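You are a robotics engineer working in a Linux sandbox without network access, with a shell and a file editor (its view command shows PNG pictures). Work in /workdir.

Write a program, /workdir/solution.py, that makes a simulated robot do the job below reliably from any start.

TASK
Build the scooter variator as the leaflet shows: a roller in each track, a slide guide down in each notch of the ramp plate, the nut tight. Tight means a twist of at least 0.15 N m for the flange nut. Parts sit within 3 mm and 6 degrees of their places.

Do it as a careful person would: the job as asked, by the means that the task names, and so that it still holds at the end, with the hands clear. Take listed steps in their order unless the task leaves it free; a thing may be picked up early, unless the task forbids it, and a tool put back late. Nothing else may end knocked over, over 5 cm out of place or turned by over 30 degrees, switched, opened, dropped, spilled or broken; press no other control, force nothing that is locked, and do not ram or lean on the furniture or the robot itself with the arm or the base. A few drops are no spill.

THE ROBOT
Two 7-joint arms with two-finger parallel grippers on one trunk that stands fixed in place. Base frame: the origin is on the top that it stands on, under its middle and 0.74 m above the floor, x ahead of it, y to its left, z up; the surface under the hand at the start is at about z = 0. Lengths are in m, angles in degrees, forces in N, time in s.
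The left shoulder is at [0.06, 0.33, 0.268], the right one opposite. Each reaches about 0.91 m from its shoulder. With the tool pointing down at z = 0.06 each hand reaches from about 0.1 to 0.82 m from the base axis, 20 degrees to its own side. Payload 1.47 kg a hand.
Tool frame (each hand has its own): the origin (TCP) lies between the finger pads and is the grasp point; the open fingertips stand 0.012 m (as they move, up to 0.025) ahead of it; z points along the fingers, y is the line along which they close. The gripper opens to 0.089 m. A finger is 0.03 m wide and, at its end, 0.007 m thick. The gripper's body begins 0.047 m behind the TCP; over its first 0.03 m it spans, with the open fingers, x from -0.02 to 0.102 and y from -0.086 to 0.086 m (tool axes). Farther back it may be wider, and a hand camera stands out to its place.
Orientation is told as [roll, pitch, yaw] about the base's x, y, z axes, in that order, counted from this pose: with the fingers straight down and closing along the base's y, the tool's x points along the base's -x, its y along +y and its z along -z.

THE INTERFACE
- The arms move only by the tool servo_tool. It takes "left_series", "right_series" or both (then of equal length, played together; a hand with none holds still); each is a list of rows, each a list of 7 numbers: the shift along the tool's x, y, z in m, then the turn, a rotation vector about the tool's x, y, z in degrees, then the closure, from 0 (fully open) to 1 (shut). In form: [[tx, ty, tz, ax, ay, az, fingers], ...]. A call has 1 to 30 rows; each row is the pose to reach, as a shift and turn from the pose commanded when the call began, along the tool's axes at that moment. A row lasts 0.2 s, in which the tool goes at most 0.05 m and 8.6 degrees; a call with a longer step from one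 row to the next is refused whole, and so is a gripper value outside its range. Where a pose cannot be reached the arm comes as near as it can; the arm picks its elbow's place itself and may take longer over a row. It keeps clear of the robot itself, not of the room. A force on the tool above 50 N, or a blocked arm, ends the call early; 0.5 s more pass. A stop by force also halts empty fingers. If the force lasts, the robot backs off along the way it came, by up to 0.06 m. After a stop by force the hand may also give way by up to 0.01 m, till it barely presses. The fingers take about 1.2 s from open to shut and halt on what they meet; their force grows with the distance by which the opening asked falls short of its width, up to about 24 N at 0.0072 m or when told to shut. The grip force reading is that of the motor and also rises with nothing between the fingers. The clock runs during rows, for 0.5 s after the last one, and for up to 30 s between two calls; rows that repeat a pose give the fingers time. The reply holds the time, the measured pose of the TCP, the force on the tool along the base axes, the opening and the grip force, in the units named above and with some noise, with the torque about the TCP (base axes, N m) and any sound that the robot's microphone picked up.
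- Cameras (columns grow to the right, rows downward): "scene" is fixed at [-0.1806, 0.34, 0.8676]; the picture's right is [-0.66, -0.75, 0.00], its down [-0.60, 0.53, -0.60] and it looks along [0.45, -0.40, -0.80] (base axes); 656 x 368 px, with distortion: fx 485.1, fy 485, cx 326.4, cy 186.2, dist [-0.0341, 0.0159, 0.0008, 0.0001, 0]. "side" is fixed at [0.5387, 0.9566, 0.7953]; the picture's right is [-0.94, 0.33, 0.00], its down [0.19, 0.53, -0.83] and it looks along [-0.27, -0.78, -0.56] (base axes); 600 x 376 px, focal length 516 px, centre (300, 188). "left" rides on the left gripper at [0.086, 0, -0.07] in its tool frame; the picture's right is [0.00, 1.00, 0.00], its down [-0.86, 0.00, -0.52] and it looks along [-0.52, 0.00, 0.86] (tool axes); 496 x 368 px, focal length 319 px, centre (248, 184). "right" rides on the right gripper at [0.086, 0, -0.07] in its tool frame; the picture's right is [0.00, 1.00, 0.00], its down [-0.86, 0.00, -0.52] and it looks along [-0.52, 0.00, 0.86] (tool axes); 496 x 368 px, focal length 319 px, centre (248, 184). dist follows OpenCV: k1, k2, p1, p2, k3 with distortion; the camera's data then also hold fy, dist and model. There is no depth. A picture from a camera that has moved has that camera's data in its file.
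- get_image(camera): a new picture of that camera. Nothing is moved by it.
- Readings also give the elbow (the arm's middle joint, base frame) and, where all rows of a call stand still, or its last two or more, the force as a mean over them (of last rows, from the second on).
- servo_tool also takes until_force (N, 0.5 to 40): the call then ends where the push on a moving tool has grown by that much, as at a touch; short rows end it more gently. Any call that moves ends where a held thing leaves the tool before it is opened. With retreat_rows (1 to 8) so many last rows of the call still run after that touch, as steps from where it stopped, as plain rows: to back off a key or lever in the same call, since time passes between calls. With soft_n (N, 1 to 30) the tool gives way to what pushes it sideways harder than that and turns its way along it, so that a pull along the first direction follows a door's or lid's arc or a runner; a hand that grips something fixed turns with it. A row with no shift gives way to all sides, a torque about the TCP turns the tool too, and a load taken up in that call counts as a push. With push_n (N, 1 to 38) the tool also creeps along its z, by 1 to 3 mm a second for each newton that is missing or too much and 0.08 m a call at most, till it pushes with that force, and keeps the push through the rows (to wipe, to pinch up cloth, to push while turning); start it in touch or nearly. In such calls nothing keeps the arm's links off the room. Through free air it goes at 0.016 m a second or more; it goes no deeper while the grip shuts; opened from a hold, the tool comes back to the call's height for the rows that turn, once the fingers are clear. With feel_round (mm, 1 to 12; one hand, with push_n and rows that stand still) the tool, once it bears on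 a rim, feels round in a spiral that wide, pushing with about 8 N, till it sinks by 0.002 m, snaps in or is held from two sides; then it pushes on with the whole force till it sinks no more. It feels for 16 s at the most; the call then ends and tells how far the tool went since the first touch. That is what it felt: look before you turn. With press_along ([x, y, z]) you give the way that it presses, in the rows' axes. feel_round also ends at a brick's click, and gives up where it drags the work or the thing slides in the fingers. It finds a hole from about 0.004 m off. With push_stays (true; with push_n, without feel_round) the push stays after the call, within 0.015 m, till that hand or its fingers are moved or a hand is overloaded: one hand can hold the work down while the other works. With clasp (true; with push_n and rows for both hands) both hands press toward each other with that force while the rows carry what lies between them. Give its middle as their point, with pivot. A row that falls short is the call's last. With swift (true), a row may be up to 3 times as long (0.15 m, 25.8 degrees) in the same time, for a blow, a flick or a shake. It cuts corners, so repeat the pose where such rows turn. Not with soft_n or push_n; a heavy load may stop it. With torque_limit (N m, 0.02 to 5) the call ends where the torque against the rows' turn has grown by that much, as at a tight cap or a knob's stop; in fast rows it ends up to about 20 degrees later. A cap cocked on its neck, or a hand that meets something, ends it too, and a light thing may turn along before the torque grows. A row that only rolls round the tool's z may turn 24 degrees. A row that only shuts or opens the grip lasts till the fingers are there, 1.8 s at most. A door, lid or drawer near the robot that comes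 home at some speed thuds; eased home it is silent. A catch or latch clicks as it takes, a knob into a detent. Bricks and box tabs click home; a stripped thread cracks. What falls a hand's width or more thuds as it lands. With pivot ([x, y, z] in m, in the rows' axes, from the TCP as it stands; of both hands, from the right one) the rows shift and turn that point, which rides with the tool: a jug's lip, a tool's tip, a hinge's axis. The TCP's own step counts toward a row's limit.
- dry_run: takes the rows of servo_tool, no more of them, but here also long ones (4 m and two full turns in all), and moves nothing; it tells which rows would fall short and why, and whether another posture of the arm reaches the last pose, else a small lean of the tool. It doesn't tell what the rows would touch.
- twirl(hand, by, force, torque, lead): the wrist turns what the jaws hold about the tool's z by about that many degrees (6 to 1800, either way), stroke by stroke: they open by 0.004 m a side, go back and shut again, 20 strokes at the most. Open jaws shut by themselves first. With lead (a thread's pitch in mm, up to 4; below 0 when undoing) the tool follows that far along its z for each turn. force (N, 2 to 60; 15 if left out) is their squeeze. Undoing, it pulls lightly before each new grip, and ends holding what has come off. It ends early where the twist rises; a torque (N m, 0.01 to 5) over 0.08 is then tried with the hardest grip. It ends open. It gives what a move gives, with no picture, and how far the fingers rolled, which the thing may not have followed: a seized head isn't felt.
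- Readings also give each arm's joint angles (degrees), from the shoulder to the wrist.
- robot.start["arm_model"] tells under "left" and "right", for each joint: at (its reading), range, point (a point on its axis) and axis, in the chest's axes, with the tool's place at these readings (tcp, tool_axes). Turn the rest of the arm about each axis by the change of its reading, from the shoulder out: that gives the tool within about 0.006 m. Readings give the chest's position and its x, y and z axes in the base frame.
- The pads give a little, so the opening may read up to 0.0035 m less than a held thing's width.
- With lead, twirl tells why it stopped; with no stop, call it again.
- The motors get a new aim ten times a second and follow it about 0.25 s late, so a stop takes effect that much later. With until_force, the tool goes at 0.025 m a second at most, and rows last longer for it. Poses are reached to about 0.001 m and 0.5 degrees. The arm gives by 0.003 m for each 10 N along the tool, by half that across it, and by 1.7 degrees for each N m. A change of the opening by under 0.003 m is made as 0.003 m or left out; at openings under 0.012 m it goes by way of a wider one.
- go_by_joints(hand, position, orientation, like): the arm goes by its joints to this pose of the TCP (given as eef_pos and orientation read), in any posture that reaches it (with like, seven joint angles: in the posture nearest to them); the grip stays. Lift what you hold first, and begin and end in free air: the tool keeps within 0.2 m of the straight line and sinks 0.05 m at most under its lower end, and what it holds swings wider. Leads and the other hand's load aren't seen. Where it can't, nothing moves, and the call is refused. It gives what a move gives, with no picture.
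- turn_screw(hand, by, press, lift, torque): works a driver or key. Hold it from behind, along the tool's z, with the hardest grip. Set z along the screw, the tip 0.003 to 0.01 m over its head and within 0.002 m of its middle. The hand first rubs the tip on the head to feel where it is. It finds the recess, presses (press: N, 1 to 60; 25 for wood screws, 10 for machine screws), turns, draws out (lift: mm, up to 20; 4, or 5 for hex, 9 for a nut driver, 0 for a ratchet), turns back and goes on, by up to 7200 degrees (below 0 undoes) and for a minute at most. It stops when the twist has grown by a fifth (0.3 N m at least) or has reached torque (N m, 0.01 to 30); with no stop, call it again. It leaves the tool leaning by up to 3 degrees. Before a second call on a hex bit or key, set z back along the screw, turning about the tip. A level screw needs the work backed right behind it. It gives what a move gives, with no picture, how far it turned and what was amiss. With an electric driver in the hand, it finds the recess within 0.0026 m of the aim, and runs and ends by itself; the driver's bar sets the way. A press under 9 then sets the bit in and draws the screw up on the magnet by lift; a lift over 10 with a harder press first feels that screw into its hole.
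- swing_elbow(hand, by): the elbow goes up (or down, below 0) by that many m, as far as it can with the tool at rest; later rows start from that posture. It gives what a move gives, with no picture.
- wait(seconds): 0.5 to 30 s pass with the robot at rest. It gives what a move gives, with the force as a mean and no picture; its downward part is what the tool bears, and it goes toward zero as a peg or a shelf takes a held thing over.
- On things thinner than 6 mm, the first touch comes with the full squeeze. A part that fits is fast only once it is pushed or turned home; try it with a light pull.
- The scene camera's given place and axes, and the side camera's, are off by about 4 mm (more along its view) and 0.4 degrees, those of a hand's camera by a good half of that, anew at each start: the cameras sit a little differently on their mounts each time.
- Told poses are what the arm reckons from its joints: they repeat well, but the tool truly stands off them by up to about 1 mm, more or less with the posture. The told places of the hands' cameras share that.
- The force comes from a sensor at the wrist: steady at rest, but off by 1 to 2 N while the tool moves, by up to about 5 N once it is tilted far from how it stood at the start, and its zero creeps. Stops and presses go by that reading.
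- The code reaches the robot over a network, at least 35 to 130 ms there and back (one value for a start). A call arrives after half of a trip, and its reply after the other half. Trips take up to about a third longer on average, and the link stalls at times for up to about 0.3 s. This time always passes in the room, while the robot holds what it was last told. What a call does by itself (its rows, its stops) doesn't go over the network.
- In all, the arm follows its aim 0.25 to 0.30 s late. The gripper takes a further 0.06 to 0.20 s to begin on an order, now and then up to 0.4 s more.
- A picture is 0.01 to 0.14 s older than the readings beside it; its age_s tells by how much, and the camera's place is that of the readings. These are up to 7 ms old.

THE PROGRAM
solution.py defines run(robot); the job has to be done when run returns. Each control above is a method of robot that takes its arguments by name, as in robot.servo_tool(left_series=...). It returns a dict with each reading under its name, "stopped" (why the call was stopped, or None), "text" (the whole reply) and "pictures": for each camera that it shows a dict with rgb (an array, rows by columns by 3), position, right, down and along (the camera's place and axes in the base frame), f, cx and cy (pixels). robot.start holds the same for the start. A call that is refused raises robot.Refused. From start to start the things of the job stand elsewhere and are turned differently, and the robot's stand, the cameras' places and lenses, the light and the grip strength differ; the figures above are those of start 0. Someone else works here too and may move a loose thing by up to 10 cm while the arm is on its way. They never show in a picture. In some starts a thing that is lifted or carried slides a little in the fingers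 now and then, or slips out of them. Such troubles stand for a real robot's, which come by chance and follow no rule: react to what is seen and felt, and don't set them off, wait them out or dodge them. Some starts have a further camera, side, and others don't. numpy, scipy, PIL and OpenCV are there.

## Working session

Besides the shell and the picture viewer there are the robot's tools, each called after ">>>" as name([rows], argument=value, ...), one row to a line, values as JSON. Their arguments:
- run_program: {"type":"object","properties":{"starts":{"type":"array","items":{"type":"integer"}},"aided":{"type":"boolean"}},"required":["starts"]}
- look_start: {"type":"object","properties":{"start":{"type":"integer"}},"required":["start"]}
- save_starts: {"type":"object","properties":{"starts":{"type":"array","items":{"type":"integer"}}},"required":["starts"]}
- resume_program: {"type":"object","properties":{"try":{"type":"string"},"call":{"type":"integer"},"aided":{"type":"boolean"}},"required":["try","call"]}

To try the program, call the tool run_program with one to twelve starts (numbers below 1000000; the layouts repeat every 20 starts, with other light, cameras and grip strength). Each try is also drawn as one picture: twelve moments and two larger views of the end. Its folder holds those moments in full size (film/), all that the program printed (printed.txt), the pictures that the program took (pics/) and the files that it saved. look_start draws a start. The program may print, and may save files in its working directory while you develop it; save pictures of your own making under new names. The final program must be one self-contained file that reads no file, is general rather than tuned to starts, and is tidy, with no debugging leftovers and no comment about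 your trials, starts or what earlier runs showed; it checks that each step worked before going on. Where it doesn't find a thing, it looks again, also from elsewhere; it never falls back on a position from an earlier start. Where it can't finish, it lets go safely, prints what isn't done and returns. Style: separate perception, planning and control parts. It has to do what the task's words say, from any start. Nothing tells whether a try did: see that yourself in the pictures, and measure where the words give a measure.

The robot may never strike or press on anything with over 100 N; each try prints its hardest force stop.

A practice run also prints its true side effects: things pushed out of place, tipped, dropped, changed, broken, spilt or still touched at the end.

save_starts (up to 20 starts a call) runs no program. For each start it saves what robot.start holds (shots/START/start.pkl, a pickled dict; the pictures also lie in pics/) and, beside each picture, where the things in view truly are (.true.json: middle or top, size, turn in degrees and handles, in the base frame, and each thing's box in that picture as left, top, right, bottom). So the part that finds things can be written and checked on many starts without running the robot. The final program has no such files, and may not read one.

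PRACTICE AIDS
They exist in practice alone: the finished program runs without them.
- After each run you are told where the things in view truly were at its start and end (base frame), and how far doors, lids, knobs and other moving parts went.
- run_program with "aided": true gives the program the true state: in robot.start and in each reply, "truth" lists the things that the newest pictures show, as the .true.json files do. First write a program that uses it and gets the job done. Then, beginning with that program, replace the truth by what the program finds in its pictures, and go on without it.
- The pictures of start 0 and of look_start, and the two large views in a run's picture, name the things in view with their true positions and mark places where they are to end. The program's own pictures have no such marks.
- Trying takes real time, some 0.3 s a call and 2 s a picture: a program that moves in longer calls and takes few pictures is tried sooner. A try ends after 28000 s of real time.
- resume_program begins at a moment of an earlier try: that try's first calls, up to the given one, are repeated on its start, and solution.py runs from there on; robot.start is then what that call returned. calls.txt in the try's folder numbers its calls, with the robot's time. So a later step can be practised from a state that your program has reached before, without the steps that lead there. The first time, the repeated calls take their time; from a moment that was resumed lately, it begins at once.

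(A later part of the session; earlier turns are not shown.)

```bash
cd /workdir && cat dev/src/1_base.py dev/src/2_models.py dev/src/3_fit.py
```

```text
"""Builds the scooter variator: sleeve, six rollers, ramp plate, three slide guides, flange nut.

Lengths are in m, angles in degrees, forces in N.  The file has four parts:
geometry, perception, planning and control.
"""
import copy
import itertools
from dataclasses import dataclass
from operator import attrgetter, itemgetter

import cv2
import numpy as np
from scipy import ndimage
from scipy.spatial.transform import Rotation

# ======================================================================================
# Geometry
# ======================================================================================

DOWN = np.diag([-1.0, 1.0, -1.0])  # tool axes with the fingers straight down, at yaw 0
UP = np.array([0.0, 0.0, 1.0])
first, second, by_score = itemgetter(0), itemgetter(1), attrgetter("score")


def wrap(angle, period=360.0):
    return (angle + period / 2) % period - period / 2


def turn(angle, axis="z"):
    return Rotation.from_euler(axis, angle, degrees=True).as_matrix()


def heading(angle):
    return np.array([np.cos(np.radians(angle)), np.sin(np.radians(angle)), 0.0])


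def azimuth(vector):
    return float(np.degrees(np.arctan2(vector[1], vector[0])))


def unit(vector):
    return vector / (np.linalg.norm(vector) + 1e-12)


def angle_between(a, b):
    return float(np.degrees(np.arctan2(np.linalg.norm(np.cross(a, b)), a @ b)))


def swing(a, b):
    """The least rotation that takes the direction a to b."""
    return Rotation.from_rotvec(unit(np.cross(a, b)) * angle_between(a, b), degrees=True).as_matrix()


def flat_distance(a, b):
    return float(np.hypot(a[0] - b[0], a[1] - b[1]))


@dataclass
class Pose:
    """Origin p and axes R (as columns) of a frame."""
    p: np.ndarray
    R: np.ndarray

    @staticmethod
    def level(x, y, z, yaw=0.0):
        return Pose(np.array([x, y, z], float), turn(yaw))

    @staticmethod
    def tool(x, y, z, yaw, pitch=0.0):
        """Fingers down; pitch leans the hand about their closing line, with the camera's side up."""
        return Pose(np.array([x, y, z], float), turn(yaw) @ DOWN @ turn(pitch, "y"))

    def __matmul__(self, other):
        return Pose(self.p + self.R @ other.p, self.R @ other.R)

    def inverse(self):
        return Pose(-self.R.T @ self.p, self.R.T)

    def outward(self, points):
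        return points @ self.R.T + self.p

    def inward(self, points):
        return (points - self.p) @ self.R

    def moved(self, twist):
        """Shifted by twist[:3] and turned about its origin by the rotation vector twist[3:]."""
        return Pose(self.p + twist[:3], Rotation.from_rotvec(twist[3:]).as_matrix() @ self.R)

    def raised(self, rise):
        return Pose(self.p + rise * UP, self.R)

    def at_height(self, z):
        return Pose(np.array([self.p[0], self.p[1], z]), self.R)

    @property
    def yaw(self):
        return azimuth(self.R[:, 1]) - 90.0


def ring(radius, corners=32, phase=0.0):
    angles = np.radians(phase + np.arange(corners) * 360.0 / corners)
    return radius * np.c_[np.cos(angles), np.sin(angles)]


def rectangle(x0, x1, y0, y1):
    return np.array([[x0, y0], [x1, y0], [x1, y1], [x0, y1]])


def repeated(outline, angles):
    return [np.asarray(outline) @ turn(angle)[:2, :2].T for angle in angles]


def bounded(planes, top=2.0):
    """A convex obstacle as rows of (outward normal, offset); the last row is its top."""
    return np.vstack([planes, [0, 0, 1, top]])


def block(outline, top):
    """An upright obstacle; the outline runs anticlockwise."""
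    sides = np.roll(outline, -1, 0) - outline
    normals = sides[:, ::-1] * [1, -1] / np.linalg.norm(sides, axis=1, keepdims=True)
    return bounded(np.c_[normals, np.zeros(len(sides)), (normals * outline).sum(1)], top)


def post(centre, radius, top):
    return block(ring(radius * 1.035, 12) + centre[:2], top)


def placed(outline, pose):
    return outline @ turn(pose.yaw)[:2, :2].T + pose.p[:2]


def hull(points):
    return cv2.convexHull(np.asarray(points, np.float32))[:, 0].astype(float)


def distances(obstacles, points):
    """Distance from each point to the nearest of the obstacles; below 0 inside one."""
    planes = np.vstack([obstacle[:-1] for obstacle in obstacles])
    firsts = np.cumsum([0] + [len(obstacle) - 1 for obstacle in obstacles[:-1]])
    beside = np.maximum.reduceat(points @ planes[:, :3].T - planes[:, 3], firsts, axis=-1)
    above = points[..., 2:] - [obstacle[-1, 3] for obstacle in obstacles]
    return np.where((beside > 0) & (above > 0), np.hypot(beside, above), np.maximum(beside, above)).min(-1)


def gap(obstacles, centres, radii):
    """The least distance between the balls and the obstacles; below 0 where they overlap."""
    return float(np.min(distances(obstacles, centres) - radii))


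class Shape:
    """A solid made of upright prisms, each given as (bottom, top, outline, holes...)."""

    def __init__(self, spacing, *prisms):
        self.prisms, points, tangents, flanks = [], [], [], []
        for bottom, top, *outlines in prisms:
            starts = np.vstack(outlines)
            sides = np.vstack([np.roll(o, -1, 0) - o for o in outlines])
            before = np.vstack([o - np.roll(o, 1, 0) for o in outlines])
            self.prisms.append((bottom, top, starts, sides, outlines))
            for start, side, last in zip(starts, sides, before):
                edges = [(np.r_[start, z], np.r_[side, 0.0], np.zeros(4)) for z in (bottom, top)]
                rounded = side @ last > 0.9 * np.linalg.norm(side) * np.linalg.norm(last)
                edges.append((np.r_[start, bottom], UP * (top - bottom), np.r_[last, side] * rounded))
                for origin, edge, flank in edges:
                    length = np.linalg.norm(edge)
                    count = max(1, round(length / spacing))
                    points += [origin + edge * (i + 0.5) / count for i in range(count)]
                    tangents += [edge / length] * count
                    flanks += [flank] * count
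        self.points, self.tangents, self.flanks = map(np.array, (points, tangents, flanks))
        self.radius = np.linalg.norm(self.points, axis=1).max() + spacing

    def edges(self, eye):
        """Edge points with their directions; on round faces only the outline seen from eye."""
        sight, f = self.points - eye, self.flanks
        keep = ((f[:, 0] * sight[:, 1] - f[:, 1] * sight[:, 0])
                * (f[:, 2] * sight[:, 1] - f[:, 3] * sight[:, 0])) <= 0
        return self.points[keep], self.tangents[keep]

    def cast(self, eye, rays):
        """Distance along each unit ray from eye to the solid, inf for a miss."""
        hits = np.full(len(rays), np.inf)
        near = np.flatnonzero(eye @ eye - (rays @ eye) ** 2 < self.radius ** 2)
        dx, dy, dz = rays[near].T[..., None].astype(np.float32) + np.float32(1e-9)
        for bottom, top, starts, sides, _ in self.prisms:
            (ax, ay), (sx, sy) = (starts - eye[:2]).T.astype(np.float32), sides.T.astype(np.float32)
            across = dx * sy - dy * sx + np.float32(1e-15)
            along, where = (ax * sy - ay * sx) / across, (ax * dy - ay * dx) / across
            crossed = (where >= 0) & (where < 1)
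            ends = (bottom - eye[2]) / dz, (top - eye[2]) / dz
            enter, leave = np.maximum(np.minimum(*ends), 0), np.maximum(*ends)
            crossed &= along > enter
            hit = np.where(crossed.sum(1) % 2 == 1, enter[:, 0], np.where(crossed, along, np.inf).min(1))
            hits[near] = np.minimum(hits[near], np.where(hit < leave[:, 0], hit, np.inf))
        return hits


# ---- The things of the job.  Loose parts have their origin at their middle. ------------

LEAFLET_SLOPE, LEAFLET_TOP = 54.0, 0.27
RIBS = (60.0, 180.0, 300.0)
TRACKS = tuple(30.0 + 60.0 * i for i in range(6))


def slotted(back, half_width):
    """Outline of a slide guide, with its slot toward +x."""
    half = [(back, half_width), (0.0065, half_width), (0.0065, 0.0023), (0.0, 0.0023)]
    return np.array(half + [(x, -y) for x, y in reversed(half)])


def notched_disc():
    arc = [0.0485 * heading(a)[:2] for a in np.linspace(7.1, 112.9, 20)]
    return np.vstack(repeated([(0.0366, -0.006), (0.0366, 0.006)] + arc, (0, 120, 240)))


def track_walls():
    arc = [0.0506 * heading(a)[:2] for a in np.linspace(10.0, 50.0, 6)]
    return repeated([(0.0153, 0.0088)] + arc, TRACKS)


BASE = Shape(0.003, (0.0, 0.008, rectangle(-0.074, 0.074, -0.074, 0.074)))
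RIB_SET = Shape(0.001, (0.044, 0.059, *repeated(rectangle(0.043, 0.051, -0.0013, 0.0013), RIBS)))
PULLEY = Shape(0.003,
               (0.0, 0.008, rectangle(-0.074, 0.074, -0.074, 0.074)),
               (0.026, 0.030, ring(0.0624, 64)),
               (0.030, 0.056, ring(0.0538, 64), ring(0.0506, 64)),
               (0.030, 0.044, *track_walls()),
               (0.030, 0.042, ring(0.0175), ring(0.0133)),
               (0.044, 0.059, *repeated(rectangle(0.043, 0.051, -0.0013, 0.0013), RIBS)),
               (0.030, 0.077, ring(0.0055, 16)))


@dataclass(eq=False)
class Kind:
    """A sort of loose part.  Directions are in the part's own frame."""
    name: str
    shape: Shape
    colour: str
    patches: list   # (radius, height) of the patch of that colour that it may show from above
    rests: list     # (axes, least turn that looks the same) for each way to lie; the first is that of its seat
    ups: list       # directions that may point up in its seat
    closings: list  # directions along which the fingers may close to build it in
    width: float    # between the fingers then
    grip: float     # height of the fingertips over its middle then
    seats: list     # its places, in the pulley's frame

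    def underside(self, axes):
        """How far it reaches below its middle with these axes."""
        return -(self.shape.points @ axes[2]).min()


AS_IS, ON_SIDE, UPSIDE_DOWN = np.eye(3), turn(90, "x"), turn(180, "x")
ALL_ROUND = [heading(a) for a in range(0, 360, 15)]

SLEEVE = Kind(
    "sleeve", Shape(0.0015, (-0.0207, 0.0207, ring(0.012), ring(0.0074))),
    colour="dark", patches=[(0.012, 0.041), (0.015, 0.015)], rests=[(AS_IS, 0), (ON_SIDE, 180)],
    ups=[UP, -UP], closings=ALL_ROUND, width=0.024, grip=0.011, seats=[Pose.level(0, 0, 0.029)])
ROLLER = Kind(
    "roller", Shape(0.001, (-0.0073, 0.0073, ring(0.0096)), (-0.0074, 0.0074, ring(0.007))),
    colour="blue", patches=[(0.009, 0.016)], rests=[(ON_SIDE, 180), (AS_IS, 0)],
    ups=ALL_ROUND, closings=[UP, -UP], width=0.015, grip=0.002,
    seats=[Pose(0.028 * heading(a) + 0.040 * UP, turn(a) @ ON_SIDE) for a in TRACKS])
PLATE = Kind(
    "ramp plate", Shape(0.002, (-0.007, -0.004, notched_disc()), (-0.004, 0.007, ring(0.014), ring(0.0073, 24))),
    colour="grey", patches=[(0.046, 0.003)], rests=[(AS_IS, 120)],
    ups=[UP], closings=ALL_ROUND, width=0.028, grip=-0.002, seats=[Pose.level(0, 0, 0.057, RIBS[0])])
GUIDE = Kind(
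    "slide guide", Shape(0.001, (-0.0085, 0.0, slotted(-0.0043, 0.0057)), (0.0, 0.0085, slotted(-0.0065, 0.008))),
    colour="cream", patches=[(0.008, 0.013)],
    rests=[(axes, 360) for axes in (AS_IS, UPSIDE_DOWN, ON_SIDE, ON_SIDE.T, turn(90, "y"), turn(-90, "y"))],
    ups=[UP], closings=ALL_ROUND[6::12], width=0.016, grip=0.002,
    seats=[Pose(0.0418 * heading(a) + 0.053 * UP, turn(a)) for a in RIBS])
NUT = Kind(
    "flange nut", Shape(0.001, (-0.006, -0.004, ring(0.0134), ring(0.006, 24)),
                        (-0.004, 0.006, ring(0.01097, 6, 30.0), ring(0.006, 24))),
    colour="brass", patches=[(0.012, 0.008)], rests=[(AS_IS, 60), (UPSIDE_DOWN, 60), (turn(111, "y"), 360)],
    ups=[UP], closings=ALL_ROUND[::4], width=0.019, grip=-0.0015, seats=[Pose.level(0, 0, 0.070)])
KINDS = (SLEEVE, ROLLER, PLATE, GUIDE, NUT)


def finger_reach(width):
    """How far the fingertips stand ahead of the TCP at this opening."""
    return np.sqrt(0.055 ** 2 - (width / 2 - 0.009) ** 2) - 0.030


def finger_shape(width):
    """What the two fingers hide from the hand's camera, in the tool frame."""
    tip, y = finger_reach(width), width / 2

    def pair(half_length, thickness):
        return repeated(rectangle(-half_length, half_length, y - 0.0002, y + thickness), (0, 180))

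    return Shape(0.01, (tip - 0.07, tip, *pair(0.0165, 0.0078)), (tip - 0.07, tip - 0.007, *pair(0.009, 0.015)),
                 (tip - 0.07, tip - 0.032, *pair(0.018, 0.030)), (tip - 0.07, tip - 0.044, *pair(0.018, 0.060)))


# ======================================================================================
# Perception
# ======================================================================================

def colour_masks(rgb):
    """Masks of the colours that tell the things apart, judged against the green of the table."""
    red, light, blue = cv2.split(np.log(cv2.GaussianBlur(rgb.astype(np.float32), None, 0.7) + 4))
    red, blue = red - light, blue - light
    greenness = -np.maximum(red, blue) * (light > 3.5)
    table = greenness >= 0.5 * np.percentile(greenness, 98)
    red, blue = red - np.median(red[table]), blue - np.median(blue[table])
    green = np.hypot(red, blue) < 0.13
    lighting = ndimage.median_filter(np.where(green, light, np.median(light[table]))[4::8, 4::8], 11)
    light = light - cv2.resize(lighting, light.shape[::-1])
    grey = (abs(red - 0.29) < 0.11) & (abs(blue - 0.13) < 0.1)
    return {"table": green & (light > -0.4), "grey": grey, "dark": grey | green & (light < -0.4) | (light < -0.9),
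            "blue": blue > 0.4, "brass": blue < -0.3, "warm": red - blue > 0.4, "red": (red > 0.55) & (blue > 0.05),
            "wood": (abs(red - 0.53) < 0.12) & (abs(blue + 0.15) < 0.17), "glare": light > 0.55,
            "cream": (abs(red - 0.31) < 0.12) & (blue > -0.3) & ((blue < 0.03) | (blue < 0.22) & (light > 0.6))}


def gradient_products(rgb):
    """Products of the relative colour gradients, at twice the picture's size."""
    image = cv2.resize(rgb.astype(np.float32), None, fx=2, fy=2, interpolation=cv2.INTER_CUBIC)
    image = cv2.GaussianBlur(image, None, 1.0)
    level = cv2.GaussianBlur(image.mean(2), None, 6.0)[..., None] + 25.0
    gx, gy = (cv2.Sobel(image, cv2.CV_32F, *order) / (4 * level) for order in ((1, 0), (0, 1)))
    return np.dstack([(gx * gx).mean(2), (gx * gy).mean(2), (gy * gy).mean(2)])


class View:
    """A picture with its camera, and the things known to stand in the way."""

    def __init__(self, picture, mount=None, blocks=()):
        self.rgb = np.ascontiguousarray(picture["rgb"])
        self.focal, self.centre = picture["f"], np.array([picture["cx"], picture["cy"]]) - 0.5
        if picture.get("dist") is not None:
            lens = np.array([[self.focal, 0, self.centre[0]], [0, picture["fy"], self.centre[1]], [0, 0, 1]])
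            plain = lens.copy()
            plain[1, 1] = self.focal
            self.rgb = cv2.undistort(self.rgb, lens, np.array(picture["dist"], float), None, plain)
        axes = np.array([picture["right"], picture["down"], picture["along"]], float).T
        self.told = Pose(np.array(picture["position"], float), Rotation.from_matrix(axes).as_matrix())
        self.camera = self.told @ mount if mount else self.told
        self.blocks = list(blocks)
        self.size = np.array(self.rgb.shape[1::-1])
        self.colours, self.gradients = colour_masks(self.rgb), gradient_products(self.rgb)

    def behind(self, things):
        """The same view, with these things (shape, pose) in the way too."""
        view = copy.copy(self)
        view.blocks = self.blocks + list(things)
        return view

    def project(self, points):
        local = self.camera.inward(points)
        return self.focal * local[..., :2] / np.maximum(local[..., 2:], 1e-3) + self.centre

    def rays(self, pixels):
        local = np.concatenate([(pixels - self.centre) / self.focal, np.ones_like(pixels[..., :1])], -1)
        return local / np.linalg.norm(local, axis=-1, keepdims=True) @ self.camera.R.T

    def shows(self, pixels, border=3):
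        return ((pixels > border) & (pixels < self.size - 1 - border)).all(-1)

    def depth(self, rays, things):
        depth = np.full(len(rays), np.inf)
        for shape, pose in things:
            depth = np.minimum(depth, shape.cast(pose.inward(self.camera.p), rays @ pose.R))
        return depth

    def sees(self, points, things=()):
        sight = points - self.camera.p
        distance = np.linalg.norm(sight, axis=1)
        free = self.depth(sight / distance[:, None], self.blocks + list(things)) > distance - 0.0004
        return free & self.shows(self.project(points))

    def cover(self, things):
        """Mask of the pixels that the things cover."""
        mask = np.zeros(self.size[::-1], np.uint8)
        for shape, pose in things:
            for bottom, top, _, _, outlines in shape.prisms:
                low, high = ([(16 * self.project(pose.outward(np.c_[o, np.full(len(o), z)]))).astype(np.int32)
                              for o in outlines] for z in (bottom, top))
                walls = [np.stack([a, np.roll(a, 1, 0), np.roll(b, 1, 0), b], 1) for a, b in zip(low, high)]
                for polygons in [low, high] + [[wall] for wall in np.vstack(walls)]:
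                    cv2.fillPoly(mask, polygons, 1, shift=4)
        return mask > 0

    def contrast(self, pixels, normals):
        """Relative change of colour per pixel across edges with these normals; pixels is (n, m, 2)."""
        xx, xy, yy = cv2.remap(self.gradients, (2 * pixels + 0.5).astype(np.float32), None, cv2.INTER_LINEAR).T
        nx, ny = normals.T
        across = np.maximum(xx * nx * nx + 2 * xy * nx * ny + yy * ny * ny, 0)
        return (across ** 1.5 / (xx + yy + 1e-9)).T

    def edges(self, shape, pose):
        """The shape's edge points that are in sight, their pixels and their normals in the picture."""
        points, tangents = shape.edges(pose.inward(self.camera.p))
        points, tangents = pose.outward(points), tangents @ pose.R.T
        seen = self.sees(points, [(shape, pose)])
        points, pixels = points[seen], self.project(points[seen])
        along = self.project(points + 1e-4 * tangents[seen]) - pixels
        along /= np.linalg.norm(along, axis=1, keepdims=True) + 1e-12
        return points, pixels, along[:, ::-1] * [1, -1]


def clarity(contrast):
    """How surely there is an edge, from 0 to 1."""
    return contrast ** 2 / (contrast ** 2 + 0.04 ** 2)


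def freedoms(shifts=(), turns=()):
    """Twists for refine: each vector is one way to move, as long as the doubt about it."""
    return np.array([np.r_[v, 0, 0, 0] for v in shifts] + [np.r_[0, 0, 0, np.radians(v)] for v in turns])


ON_TABLE = freedoms(0.01 * np.eye(3)[:2], [20 * UP])
ANYHOW = freedoms(0.003 * np.eye(3), 15 * np.eye(3))
MOUNT_DOUBT = np.r_[[0.003] * 3, [np.radians(0.3)] * 3]


def sweep(views, shape, pose, reach, axes=np.eye(3)[:2]):
    """Tries all shifts of pose along two axes, up to reach.  Returns the best pose and its score."""
    pixel = min(np.linalg.norm(pose.p - view.camera.p) / view.focal for view in views)
    steps = np.linspace(-reach, reach, 2 * int(np.ceil(reach / (1.2 * pixel))) + 1)
    shifts = np.array(list(itertools.product(steps, steps))) @ axes
    total, count = np.zeros(len(shifts)), 12
    for view in views:
        points, pixels, normals = (a[::1 + len(a) // 150] for a in view.edges(shape, pose))
        if len(points):
            slopes = (view.project(points[:, None] + 0.001 * axes) - pixels[:, None]) / 0.001
            total += clarity(view.contrast(pixels[:, None] + shifts @ axes.T @ slopes, normals)).sum(0)
            count += len(points)
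    return Pose(pose.p + shifts[total.argmax()], pose.R), total.max() / count


def edge_offsets(view, pixels, normals, span):
    """Distance to the clearest edge near each pixel along its normal, and how clear that edge is."""
    steps = np.arange(-span - 0.5, span + 0.51, 0.5)
    profile = view.contrast(pixels[:, None] + steps[:, None] * normals[:, None], normals)
    left, middle, right = profile[:, :-2], profile[:, 1:-1], profile[:, 2:]
    merit = ((middle >= left) & (middle > right)) * np.sqrt(middle) * np.exp(-0.5 * (steps[1:-1] / span) ** 2)
    best = np.arange(len(pixels)), merit.argmax(1)
    bend = np.minimum(left[best] - 2 * middle[best] + right[best], -1e-9)
    offsets = steps[1:-1][best[1]] + np.clip(0.25 * (left[best] - right[best]) / bend, -0.25, 0.25)
    return offsets, clarity(middle[best]) * (merit[best] > 0)


def refine(views, shape, pose, twists, spans=(3, 2, 1.5, 1), mount=None):
    """Moves pose along the twists till the shape's edges lie on those in the views.

    With mount, the camera's seat on the hand is fitted too.  Returns pose, score and mount.
    """
    total, score = np.zeros(len(twists) + (6 if mount else 0)), 0.0
    for span in spans:
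        rows, offsets, weights = [], [], []
        for view in views:
            points, pixels, normals = view.edges(shape, pose)
            if len(points) < 12:
                continue
            local, slope = view.camera.inward(points), (pixels - view.centre) / view.focal
            gain = view.focal / local[:, 2:] * np.c_[normals, -(normals * slope).sum(1)]
            world = gain @ view.camera.R.T
            row = np.c_[world, np.cross(points - pose.p, world)] @ twists.T
            rows.append(np.c_[row, -np.c_[gain, np.cross(local, gain)] * MOUNT_DOUBT] if mount else row)
            offset, weight = edge_offsets(view, pixels, normals, span)
            offsets.append(offset)
            weights.append(weight)
        if not rows:
            return pose, 0.0, mount
        rows, offsets, weights = np.vstack(rows), np.concatenate(offsets), np.concatenate(weights)
        step = np.zeros_like(total)
        for tolerance in np.geomspace(span, 0.4, 6):
            weighted = rows.T * (weights / (1 + ((offsets - rows @ step) / tolerance) ** 2))
            step = np.linalg.solve(weighted @ rows + np.eye(len(step)), weighted @ offsets - total)
        total += step
        score = float(np.mean(weights * np.exp(-0.5 * ((offsets - rows @ step) / 0.7) ** 2)))
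        pose = pose.moved(step[:len(twists)] @ twists)
        if mount:
            mount = mount @ Pose.level(0, 0, 0).moved(step[-6:] * MOUNT_DOUBT)
            for view in views:
                view.camera = view.told @ mount
    return pose, score, mount
```

```bash
cd /workdir && cat dev/src/4_find.py dev/src/5_bench.py
```

```text
class Overhead:
    """What a set of views shows, as maps from above."""

    def __init__(self, views, x_range, y_range, step=0.002):
        self.views, self.step = views, step
        self.unhidden = [~view.cover(view.blocks) for view in views]
        self.xs, self.ys = np.arange(*x_range, step), np.arange(*y_range, step)

    def share(self, colour, z):
        """For each cell at height z, the share of the views that show this colour there."""
        total = 0.0
        for view, unhidden in zip(self.views, self.unhidden):
            layers = np.dstack([view.colours[colour] & unhidden, unhidden]).astype(np.float32)
            total += cv2.remap(layers, view.project(self.cells(z)).astype(np.float32), None, cv2.INTER_LINEAR)
        return total[..., 0] / np.maximum(total[..., 1], 1)

    def room(self, obstacles):
        """For each cell of the table, the distance to the nearest of the obstacles."""
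        return np.array([distances(obstacles, row) for row in self.cells(0.0)])

    def cells(self, z):
        return np.stack(np.meshgrid(self.xs, self.ys, [z], indexing="ij"), -1)[:, :, 0]

    def points(self, cells):
        return np.c_[self.xs[cells[:, 0]], self.ys[cells[:, 1]]]

    def patches(self, colour, radius, z):
        """(score, middle) of round patches of the colour that stand alone."""
        size = int(2 * radius / self.step)
        reach = np.hypot(*np.mgrid[-size:size + 1, -size:size + 1]) * self.step / radius
        inside, around = reach <= 1, (reach > 1.4) & (reach <= 2)
        response = cv2.filter2D(self.share(colour, z), -1, inside / inside.sum() - around / around.sum())
        peaks = np.argwhere((response > 0.15) & (response == ndimage.maximum_filter(response, 2 * size + 1)))
        return [(float(response[i, j]), np.array([self.xs[i], self.ys[j], z])) for i, j in peaks]


def largest(mask):
    labels, _ = ndimage.label(mask)
    return mask & (labels == np.bincount(labels[mask], minlength=1).argmax())


@dataclass(eq=False)
class Part:
    kind: Kind
    pose: Pose
    score: float = 1.0

    @property
    def points(self):
        return self.pose.outward(self.kind.shape.points)

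    @property
    def up(self):
        """The direction that is to point up in its seat."""
        if self.kind is ROLLER:
            return unit(UP - self.pose.R[:, 2] * self.pose.R[2, 2] + 1e-6 * self.pose.R[:, 0])
        return max((self.pose.R @ up for up in self.kind.ups), key=itemgetter(2))

    @property
    def lean(self):
        return angle_between(self.up, UP)

    def blocks(self):
        """Obstacles that cover it."""
        for bottom, top, corners, *_ in self.kind.shape.prisms:
            points = self.pose.outward(np.vstack([np.c_[corners, np.full(len(corners), z)] for z in (bottom, top)]))
            sides = ring(1.0, 12, azimuth(max(self.pose.R.T, key=lambda axis: np.hypot(*axis[:2]))))
            yield bounded(np.c_[sides, np.zeros(12), (points[:, :2] @ sides.T).max(0)], points[:, 2].max())


def likeness(views, kind, pose):
    """How well the kind's colour fills its outline at this pose, and no more than that."""
    inside, around = [[0.0]], [[0.0]]
    for view in views:
        distance = np.linalg.norm(pose.p - view.camera.p)
        steps = np.linspace(-1.4, 1.4, 25) * kind.shape.radius * view.focal / distance
        pixels = view.project(pose.p) + np.array(list(itertools.product(steps, steps)))
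        rays = view.rays(pixels)
        depth = view.depth(rays, [(kind.shape, pose)])
        covered = np.isfinite(depth)
        near, wider = (ndimage.binary_dilation(covered.reshape(25, 25), iterations=n).ravel() for n in (1, 3))
        seen = view.shows(pixels) & (view.depth(rays, view.blocks) > np.minimum(depth, distance))
        for chosen, samples in ((covered, inside), (wider & ~near, around)):
            columns, rows = pixels[chosen & seen].round().astype(int).T
            coloured = view.colours[kind.colour][rows, columns]
            samples.append(coloured[coloured | ~view.colours["glare"][rows, columns]])
    return float(np.concatenate(inside).mean() - np.concatenate(around).mean())


def fitted(views, kind, pose, twists):
    """The part that fits best near the pose, scored by its edges and its colour."""
    pose, score, _ = refine(views, kind.shape, pose, twists)
    return Part(kind, pose, float(score * np.sqrt(np.clip(likeness(views, kind, pose), 0.1, 1))))


def triangulate(views, shape, pose, reach):
    """Seeks the shape in each view alone.  Returns the pose where the lines of sight meet, and a score."""
    matrix, vector, scores = 0.02 * np.outer(UP, UP), 0.02 * pose.p[2] * UP, []
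    for view in views:
        found, score = sweep([view], shape, pose, reach)
        sight = unit(found.p - view.camera.p)
        across = score * (np.eye(3) - np.outer(sight, sight))
        matrix, vector = matrix + across, vector + across @ found.p
        scores.append(score)
    return Pose(np.linalg.solve(matrix + 1e-6 * np.eye(3), vector + 1e-6 * pose.p), pose.R), np.mean(scores)


def locate(views, kind, point, floor, reach=0.01, step=15):
    """The loose part near the point, lying in whatever way matches the views best."""
    views = [view for view in views if view.sees(point[None] + UP * 0.01).any()] or views[-1:]
    twists = ON_TABLE if len(views) == 1 else np.vstack([ON_TABLE, freedoms([0.002 * UP], 4 * np.eye(3)[:2])])
    options = []
    for axes, period in kind.rests:
        middle = np.r_[point[:2], floor + kind.underside(axes)]
        options += [triangulate(views, kind.shape, Pose(middle, turn(yaw) @ axes), reach)
                    for yaw in np.arange(0, period or 1, min(step, 0.2 / kind.shape.radius))]
    parts = [fitted(views, kind, pose, twists) for pose, _ in sorted(options, key=second)[-8:]]
    for part in parts:
        part.score /= 1 + (max(abs(part.points[:, 2].min() - floor) - 0.003, 0) / 0.02) ** 2
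    return max(parts, key=by_score)


def locate_leaning(views, kind, point):
    """The part near the point that leans on something, as it matches two or more views best."""
    level = [turn(yaw) @ axes for axes, period in kind.rests for yaw in range(0, period or 1, 30)]
    leans = [turn(yaw) @ turn(25, "x") @ turn(-yaw) for yaw in range(0, 360, 60)]
    options = [triangulate(views, kind.shape, Pose(point, lean @ axes), 0.006) for lean in leans for axes in level]
    parts = [fitted(views, kind, pose, ANYHOW) for pose, _ in sorted(options, key=second)[-8:]]
    return max((fitted(views, kind, part.pose, ANYHOW) for part in sorted(parts, key=by_score)[-3:]), key=by_score)


def identify(views, kind, point, floor):
    """The part near the point in close views: lying level, unless it clearly leans."""
    level = locate(views, kind, point, floor)
    if len(views) < 2 or level.score > 0.4:
        return level
    leaning = locate_leaning(views, kind, level.pose.p)
    return leaning if leaning.score > 1.15 * level.score else level


def settle(view, part, floor):
    """A part that stands about right is taken to stand level, and is placed by this view alone."""
    pose = part.pose
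    if part.lean < (8 if part.kind is not PLATE else 2):
        pose = Pose(pose.p, swing(part.up, UP) @ pose.R)
        resting = floor + part.kind.underside(pose.R)
        pose = pose.at_height(resting if abs(pose.p[2] - resting) < 0.003 else pose.p[2])
    return fitted([view], part.kind, pose, ON_TABLE)


def calibrate(views, pulley):
    """From views all round the pulley: its pose, the fit's score and the camera's true seat on the hand."""
    anywhere = freedoms(0.01 * np.eye(3), [UP])
    seen = [refine([view], PULLEY, sweep([view], PULLEY, pulley, 0.016)[0], anywhere, (4, 3, 2, 1.5))[0].p
            for view in views]
    pulley = Pose(np.mean(seen, 0) * [1, 1, 0], pulley.R)
    mount = Pose(np.median([(pulley.p - p) @ view.told.R for p, view in zip(seen, views)], 0), np.eye(3))
    for view in views:
        view.camera = view.told @ mount
    return refine(views, PULLEY, pulley, ON_TABLE, (4, 3, 2, 1.5, 1, 1), mount)


def refit_held(view, held, tool, lifted):
    """The held part as the hand's camera sees it.

    While it stands, only its place between the pads is in doubt; once lifted, how far it has slid down.
    """
    (x, y, z), shape = tool.R.T, held.kind.shape
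    way, reach = (UP, 0.008) if lifted else (x, 0.004)
    aside, twists = 0.0003 / reach * y, freedoms([0.003 * way, 0.0001 * x, 0.00005 * y], [0.1 * z])
    if held.kind is PLATE:  # large enough to show all of its pose
        aside = 0.5 * x if lifted else aside
        twists = freedoms([0.003 * way, 0.002 * x, 0.0001 * y], [5 * z, 2 * y * lifted])
    pose, score, _ = refine([view], shape, sweep([view], shape, tool @ held.pose, reach, np.array([way, aside]))[0], twists)
    return Part(held.kind, tool.inverse() @ pose, score)


def refit_seated(views, kind, seat):
    """The part that shows at or near this place."""
    starts = [Pose(seat.p, turn(yaw) @ seat.R) for yaw in ((0, 15, 30, 45) if kind is NUT else (0,))]
    twists = freedoms(np.diag([0.001, 0.001, 0.0005]), np.diag([1, 1, 3]))
    return max((fitted(views, kind, sweep(views, kind.shape, pose, 0.002)[0], twists) for pose in starts), key=by_score)


def nut_on_shaft(views, seat):
    """The nut, if it shows anywhere on the shaft's thread; or None."""
    nut = max((refit_seated(views, NUT, seat.raised(rise)) for rise in (0, 0.0025, 0.005, 0.007)), key=by_score)
    return nut if nut.score > 0.25 and flat_distance(nut.pose.p, seat.p) < 0.002 and nut.lean < 8 else None


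def bronze_share(views, seat):
    """How much of the bush's bronze shows where the sleeve's upper end belongs."""
    end = seat.outward(np.c_[ring(0.0098), np.full(32, 0.0207)])
    shown = [[1.0]]
    for view in views:
        columns, rows = view.project(end[view.sees(end)]).round().astype(int).T
        shown.append(view.colours["warm"][rows, columns])
    return np.concatenate(shown).mean()


def is_seated(views, kind, seat):
    """Whether the views show a part of this kind sitting well in this place."""
    part = refit_seated(views, kind, seat)
    shows = bronze_share(views, seat) < 0.3 and part.score > 0.1 if kind is SLEEVE else part.score > 0.27
    askew = kind is PLATE and abs(wrap(part.pose.yaw - seat.yaw)) > 1.5
    return shows and not askew and part.lean < 5 and np.linalg.norm(part.pose.p - seat.p) < 0.0025


def find_pulley(views):
    """The pulley's pose, by its red base; which side of the base is which stays open."""
    above = Overhead(views, (0.1, 0.65), (-0.5, 0.5))
    red = cv2.blur(np.minimum(3 * above.share("red", 0.008), 1), (74, 74))
    x, y = above.points(np.array([np.unravel_index(red.argmax(), red.shape)]))[0]
    pose = max((sweep(views, BASE, Pose.level(x, y, 0, yaw), 0.012) for yaw in range(-45, 45, 3)), key=second)[0]
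    return max((refine(views, PULLEY, pose @ Pose.level(0, 0, 0, yaw), ON_TABLE)[:2] for yaw in (0, 90)), key=second)


def face_ribs(views, pulley):
    """Of the pulley's pose and the one turned half round, that whose ribs show in the views."""
    poses = [pulley @ Pose.level(0, 0, 0, yaw) for yaw in (0, 180)]
    return max(poses, key=lambda pose: refine(views, RIB_SET, pose, freedoms([0.0002 * UP]), (1,))[1])


class Bench:
    """What is known of the table: the pulley, the loose parts, the built-in ones and what is in the way."""

    MAST = [post(np.zeros(2), 0.055, 0.08), block(rectangle(-0.09, 0.075, -0.027, 0.028), 0.108),
            block(rectangle(-0.2, 0.015, -0.02, 0.02), 1.0)]

    PULLEY_PARTS = [(rectangle(-0.074, 0.074, -0.074, 0.074), 0.010), (ring(0.063, 16), 0.031),
                    (ring(0.052, 16), 0.044), (ring(0.007, 8), 0.077),
                    *((rim, 0.056) for rim in repeated(rectangle(0.0505, 0.054, -0.0095, 0.0095), range(0, 360, 20))),
                    *((rib, 0.059) for rib in repeated(rectangle(0.043, 0.051, -0.0013, 0.0013), RIBS))]

    def __init__(self, feet):
        self.feet = feet
        self.fixed, self.board, self.pulley = list(self.MAST), None, None
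        self.loose, self.built = [], {}  # parts; poses in the pulley's frame by (kind, index of the seat)
        self.mistaken = []               # parts that a closer look didn't bear out
        self.started_nut = None          # the nut, if it is on the shaft but not known to be tight

    def obstacles(self):
        found = self.fixed + [post(foot, 0.07, 0.025) for foot in self.feet]
        found += [b for part in self.loose for b in part.blocks()]
        if self.board is not None:
            found.append(block(self.board, 0.010))
        if self.pulley:
            found += [block(placed(outline, self.pulley), top) for outline, top in self.PULLEY_PARTS]
            found += [b for (kind, _), pose in self.built.items() for b in Part(kind, self.pulley @ pose).blocks()]
        return found

    def assembly(self, pulley):
        """The pulley and what is built into it, as shapes with poses."""
        return [(PULLEY, pulley)] + [(kind.shape, pulley @ pose) for (kind, _), pose in self.built.items()]

    def open_seats(self, kind):
        return [i for i in range(len(kind.seats)) if (kind, i) not in self.built]

    def next_kind(self):
        return next((kind for kind in KINDS if self.open_seats(kind)), None)

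    def in_pulley(self, point):
        return flat_distance(point, self.pulley.p) < 0.056 and point[2] > 0.035

    def floor(self, kind, point):
        """Height of what a part at this point rests on."""
        if self.in_pulley(point):
            return 0.053 if (PLATE, 0) in self.built else 0.044
        if self.board is not None and gap([block(self.board, 1.0)], point * [1, 1, 0], 0.0) < 0:
            return 0.006 if kind is ROLLER else 0.009
        return 0.008 * (np.abs(self.pulley.inward(point)[:2]).max() < 0.074)

    def map_walls(self, views):
        """Notes the walls and the leaflets.  Returns the map from above, and where it shows the bare table."""
        above = Overhead(views, (0.0, 0.9), (-0.8, 0.8), 0.004)
        bare = largest(ndimage.binary_opening(above.share("table", 0.0) > 0.2, np.ones((3, 3))))
        self.fixed = self.MAST + self._walls(above, bare)
        return above, bare

    def map_table(self, views):
        """Notes the walls, the board, the loose parts and whatever else stands about."""
        views = [view.behind(self.assembly(self.pulley)) for view in views]
        above, bare = self.map_walls(views)
        wood = (above.share("wood", 0.009) > 0.3) & (above.room(self.fixed) > 0)
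        wood = largest(ndimage.binary_opening(wood, np.ones((2, 2))))
        self.board = None
        if wood.sum() * above.step ** 2 > 0.004:
            self.board = hull(cv2.boxPoints(cv2.minAreaRect(above.points(np.argwhere(wood)).astype(np.float32))))
        self.loose, closer = [], Overhead(views, (-0.06, 0.76), (-0.7, 0.7))
        for kind in (PLATE, ROLLER, NUT, SLEEVE, GUIDE):
            if self.open_seats(kind):
                self.loose += self._search_table(closer, kind)[:len(self.open_seats(kind))]
        labels, count = ndimage.label(~bare & (above.room(self.obstacles()) > 0.02) & (above.xs > 0.15)[:, None])
        for cells in (np.argwhere(labels == i + 1) for i in range(count)):
            if len(cells) * above.step ** 2 > 0.001:
                self.fixed.append(block(hull(above.points(cells)), 0.08))

    def _search_table(self, above, kind):
        """Parts of this kind on the table that aren't known yet, the likeliest first."""
        found = []
        taken = [post(middle, 0.053, 1.0) for middle in (*self.feet, self.pulley.p)]
        taken += [b for part in self.loose for b in part.blocks()]
        taken += [post(part.pose.p, 0.015, 1.0) for part in self.mistaken if part.kind is kind]
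        patches = [patch for radius, z in kind.patches for patch in above.patches(kind.colour, radius, z)]
        for strength, point in sorted(patches, key=first, reverse=True):
            is_new = gap(taken, point * [1, 1, 0], 0.002) > 0 and gap(self.fixed, point, 0.002) > 0
            if is_new and len(found) < len(kind.seats) + 4:
                floor = self.floor(kind, point * [1, 1, 0])
                part = locate(above.views, kind, point, floor, 0.005, 30)
                part.pose = part.pose.at_height(floor + kind.underside(part.pose.R))
                found.append((part, strength * part.score))
                taken.append(post(point, 0.8 * kind.shape.radius + 0.004, 1.0))
        return [part for part, merit in sorted(found, key=second, reverse=True) if merit > 0.04]

    def check_seat(self, views, pulley, kind, index):
        """Notes whether this seat is filled, by close views of the pulley."""
        self.built.pop((kind, index), None)
        if is_seated([view.behind(self.assembly(pulley)) for view in views], kind, pulley @ kind.seats[index]):
            self.built[kind, index] = kind.seats[index]

    def search_pulley(self, views, pulley, kind):
        """Notes a part of this kind that lies astray in the pulley, if the table is short of one."""
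        if sum(part.kind is kind and part.score > 0.3 for part in self.loose) >= len(self.open_seats(kind)):
            return
        floor = self.floor(kind, pulley.p + 0.05 * UP)
        alike = [(shape, pose) for shape, pose in self.assembly(pulley) if shape is kind.shape]
        above = Overhead([view.behind(alike) for view in views], *(pulley.p[:2, None] + [-0.07, 0.07]), 0.001)
        patches = [patch for radius, z in kind.patches for patch in above.patches(kind.colour, radius, floor + z / 2)]
        points = [point for _, point in sorted(patches, key=first, reverse=True) if self.in_pulley(point)]
        views = [view.behind(self.assembly(pulley)) for view in views]
        parts = [identify(views, kind, point, floor) for point in points[:4]]
        self.loose += [part for part in sorted(parts, key=by_score)[-1:] if part.score > 0.3]

    def free_spots(self, near):
        """Places on the bare table with room round them, the nearest first."""
        spots = np.array(list(itertools.product(np.arange(0.2, 0.5, 0.025), np.arange(-0.4, 0.41, 0.025), [0.0])))
        room = np.minimum(distances(self.obstacles(), spots), 0.09)
        order = np.argsort(np.linalg.norm(spots - near, axis=1) - 6 * room)
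        return spots[order[room[order] > 0.055]]

    @staticmethod
    def _walls(above, bare):
        """The walls round the table, and the leaflets, which lean back from where the bare top ends."""
        xs, ys = above.xs[bare.sum(1) > 10], above.ys[bare.sum(0) > 10]
        found = [bounded([-1, 0, 0, -xs[-1]]), bounded([0, 1, 0, ys[0]]), bounded([0, -1, 0, -ys[-1]])]
        fronts = np.where(bare, above.xs[:, None], 0).max(0)
        nx, _, nz = turn(-LEAFLET_SLOPE, "y") @ UP
        for y in np.arange(ys[0] + 0.02, ys[-1] - 0.02, 0.02):
            front = np.median(fronts[abs(above.ys - y) < 0.027])
            if front < xs[-1] - 0.03:
                found.append(bounded([[nx, 0, nz, nx * front], [0, 0, 1, LEAFLET_TOP],
                                      [0, 1, 0, y + 0.025], [0, -1, 0, 0.025 - y]]))
        return found
```

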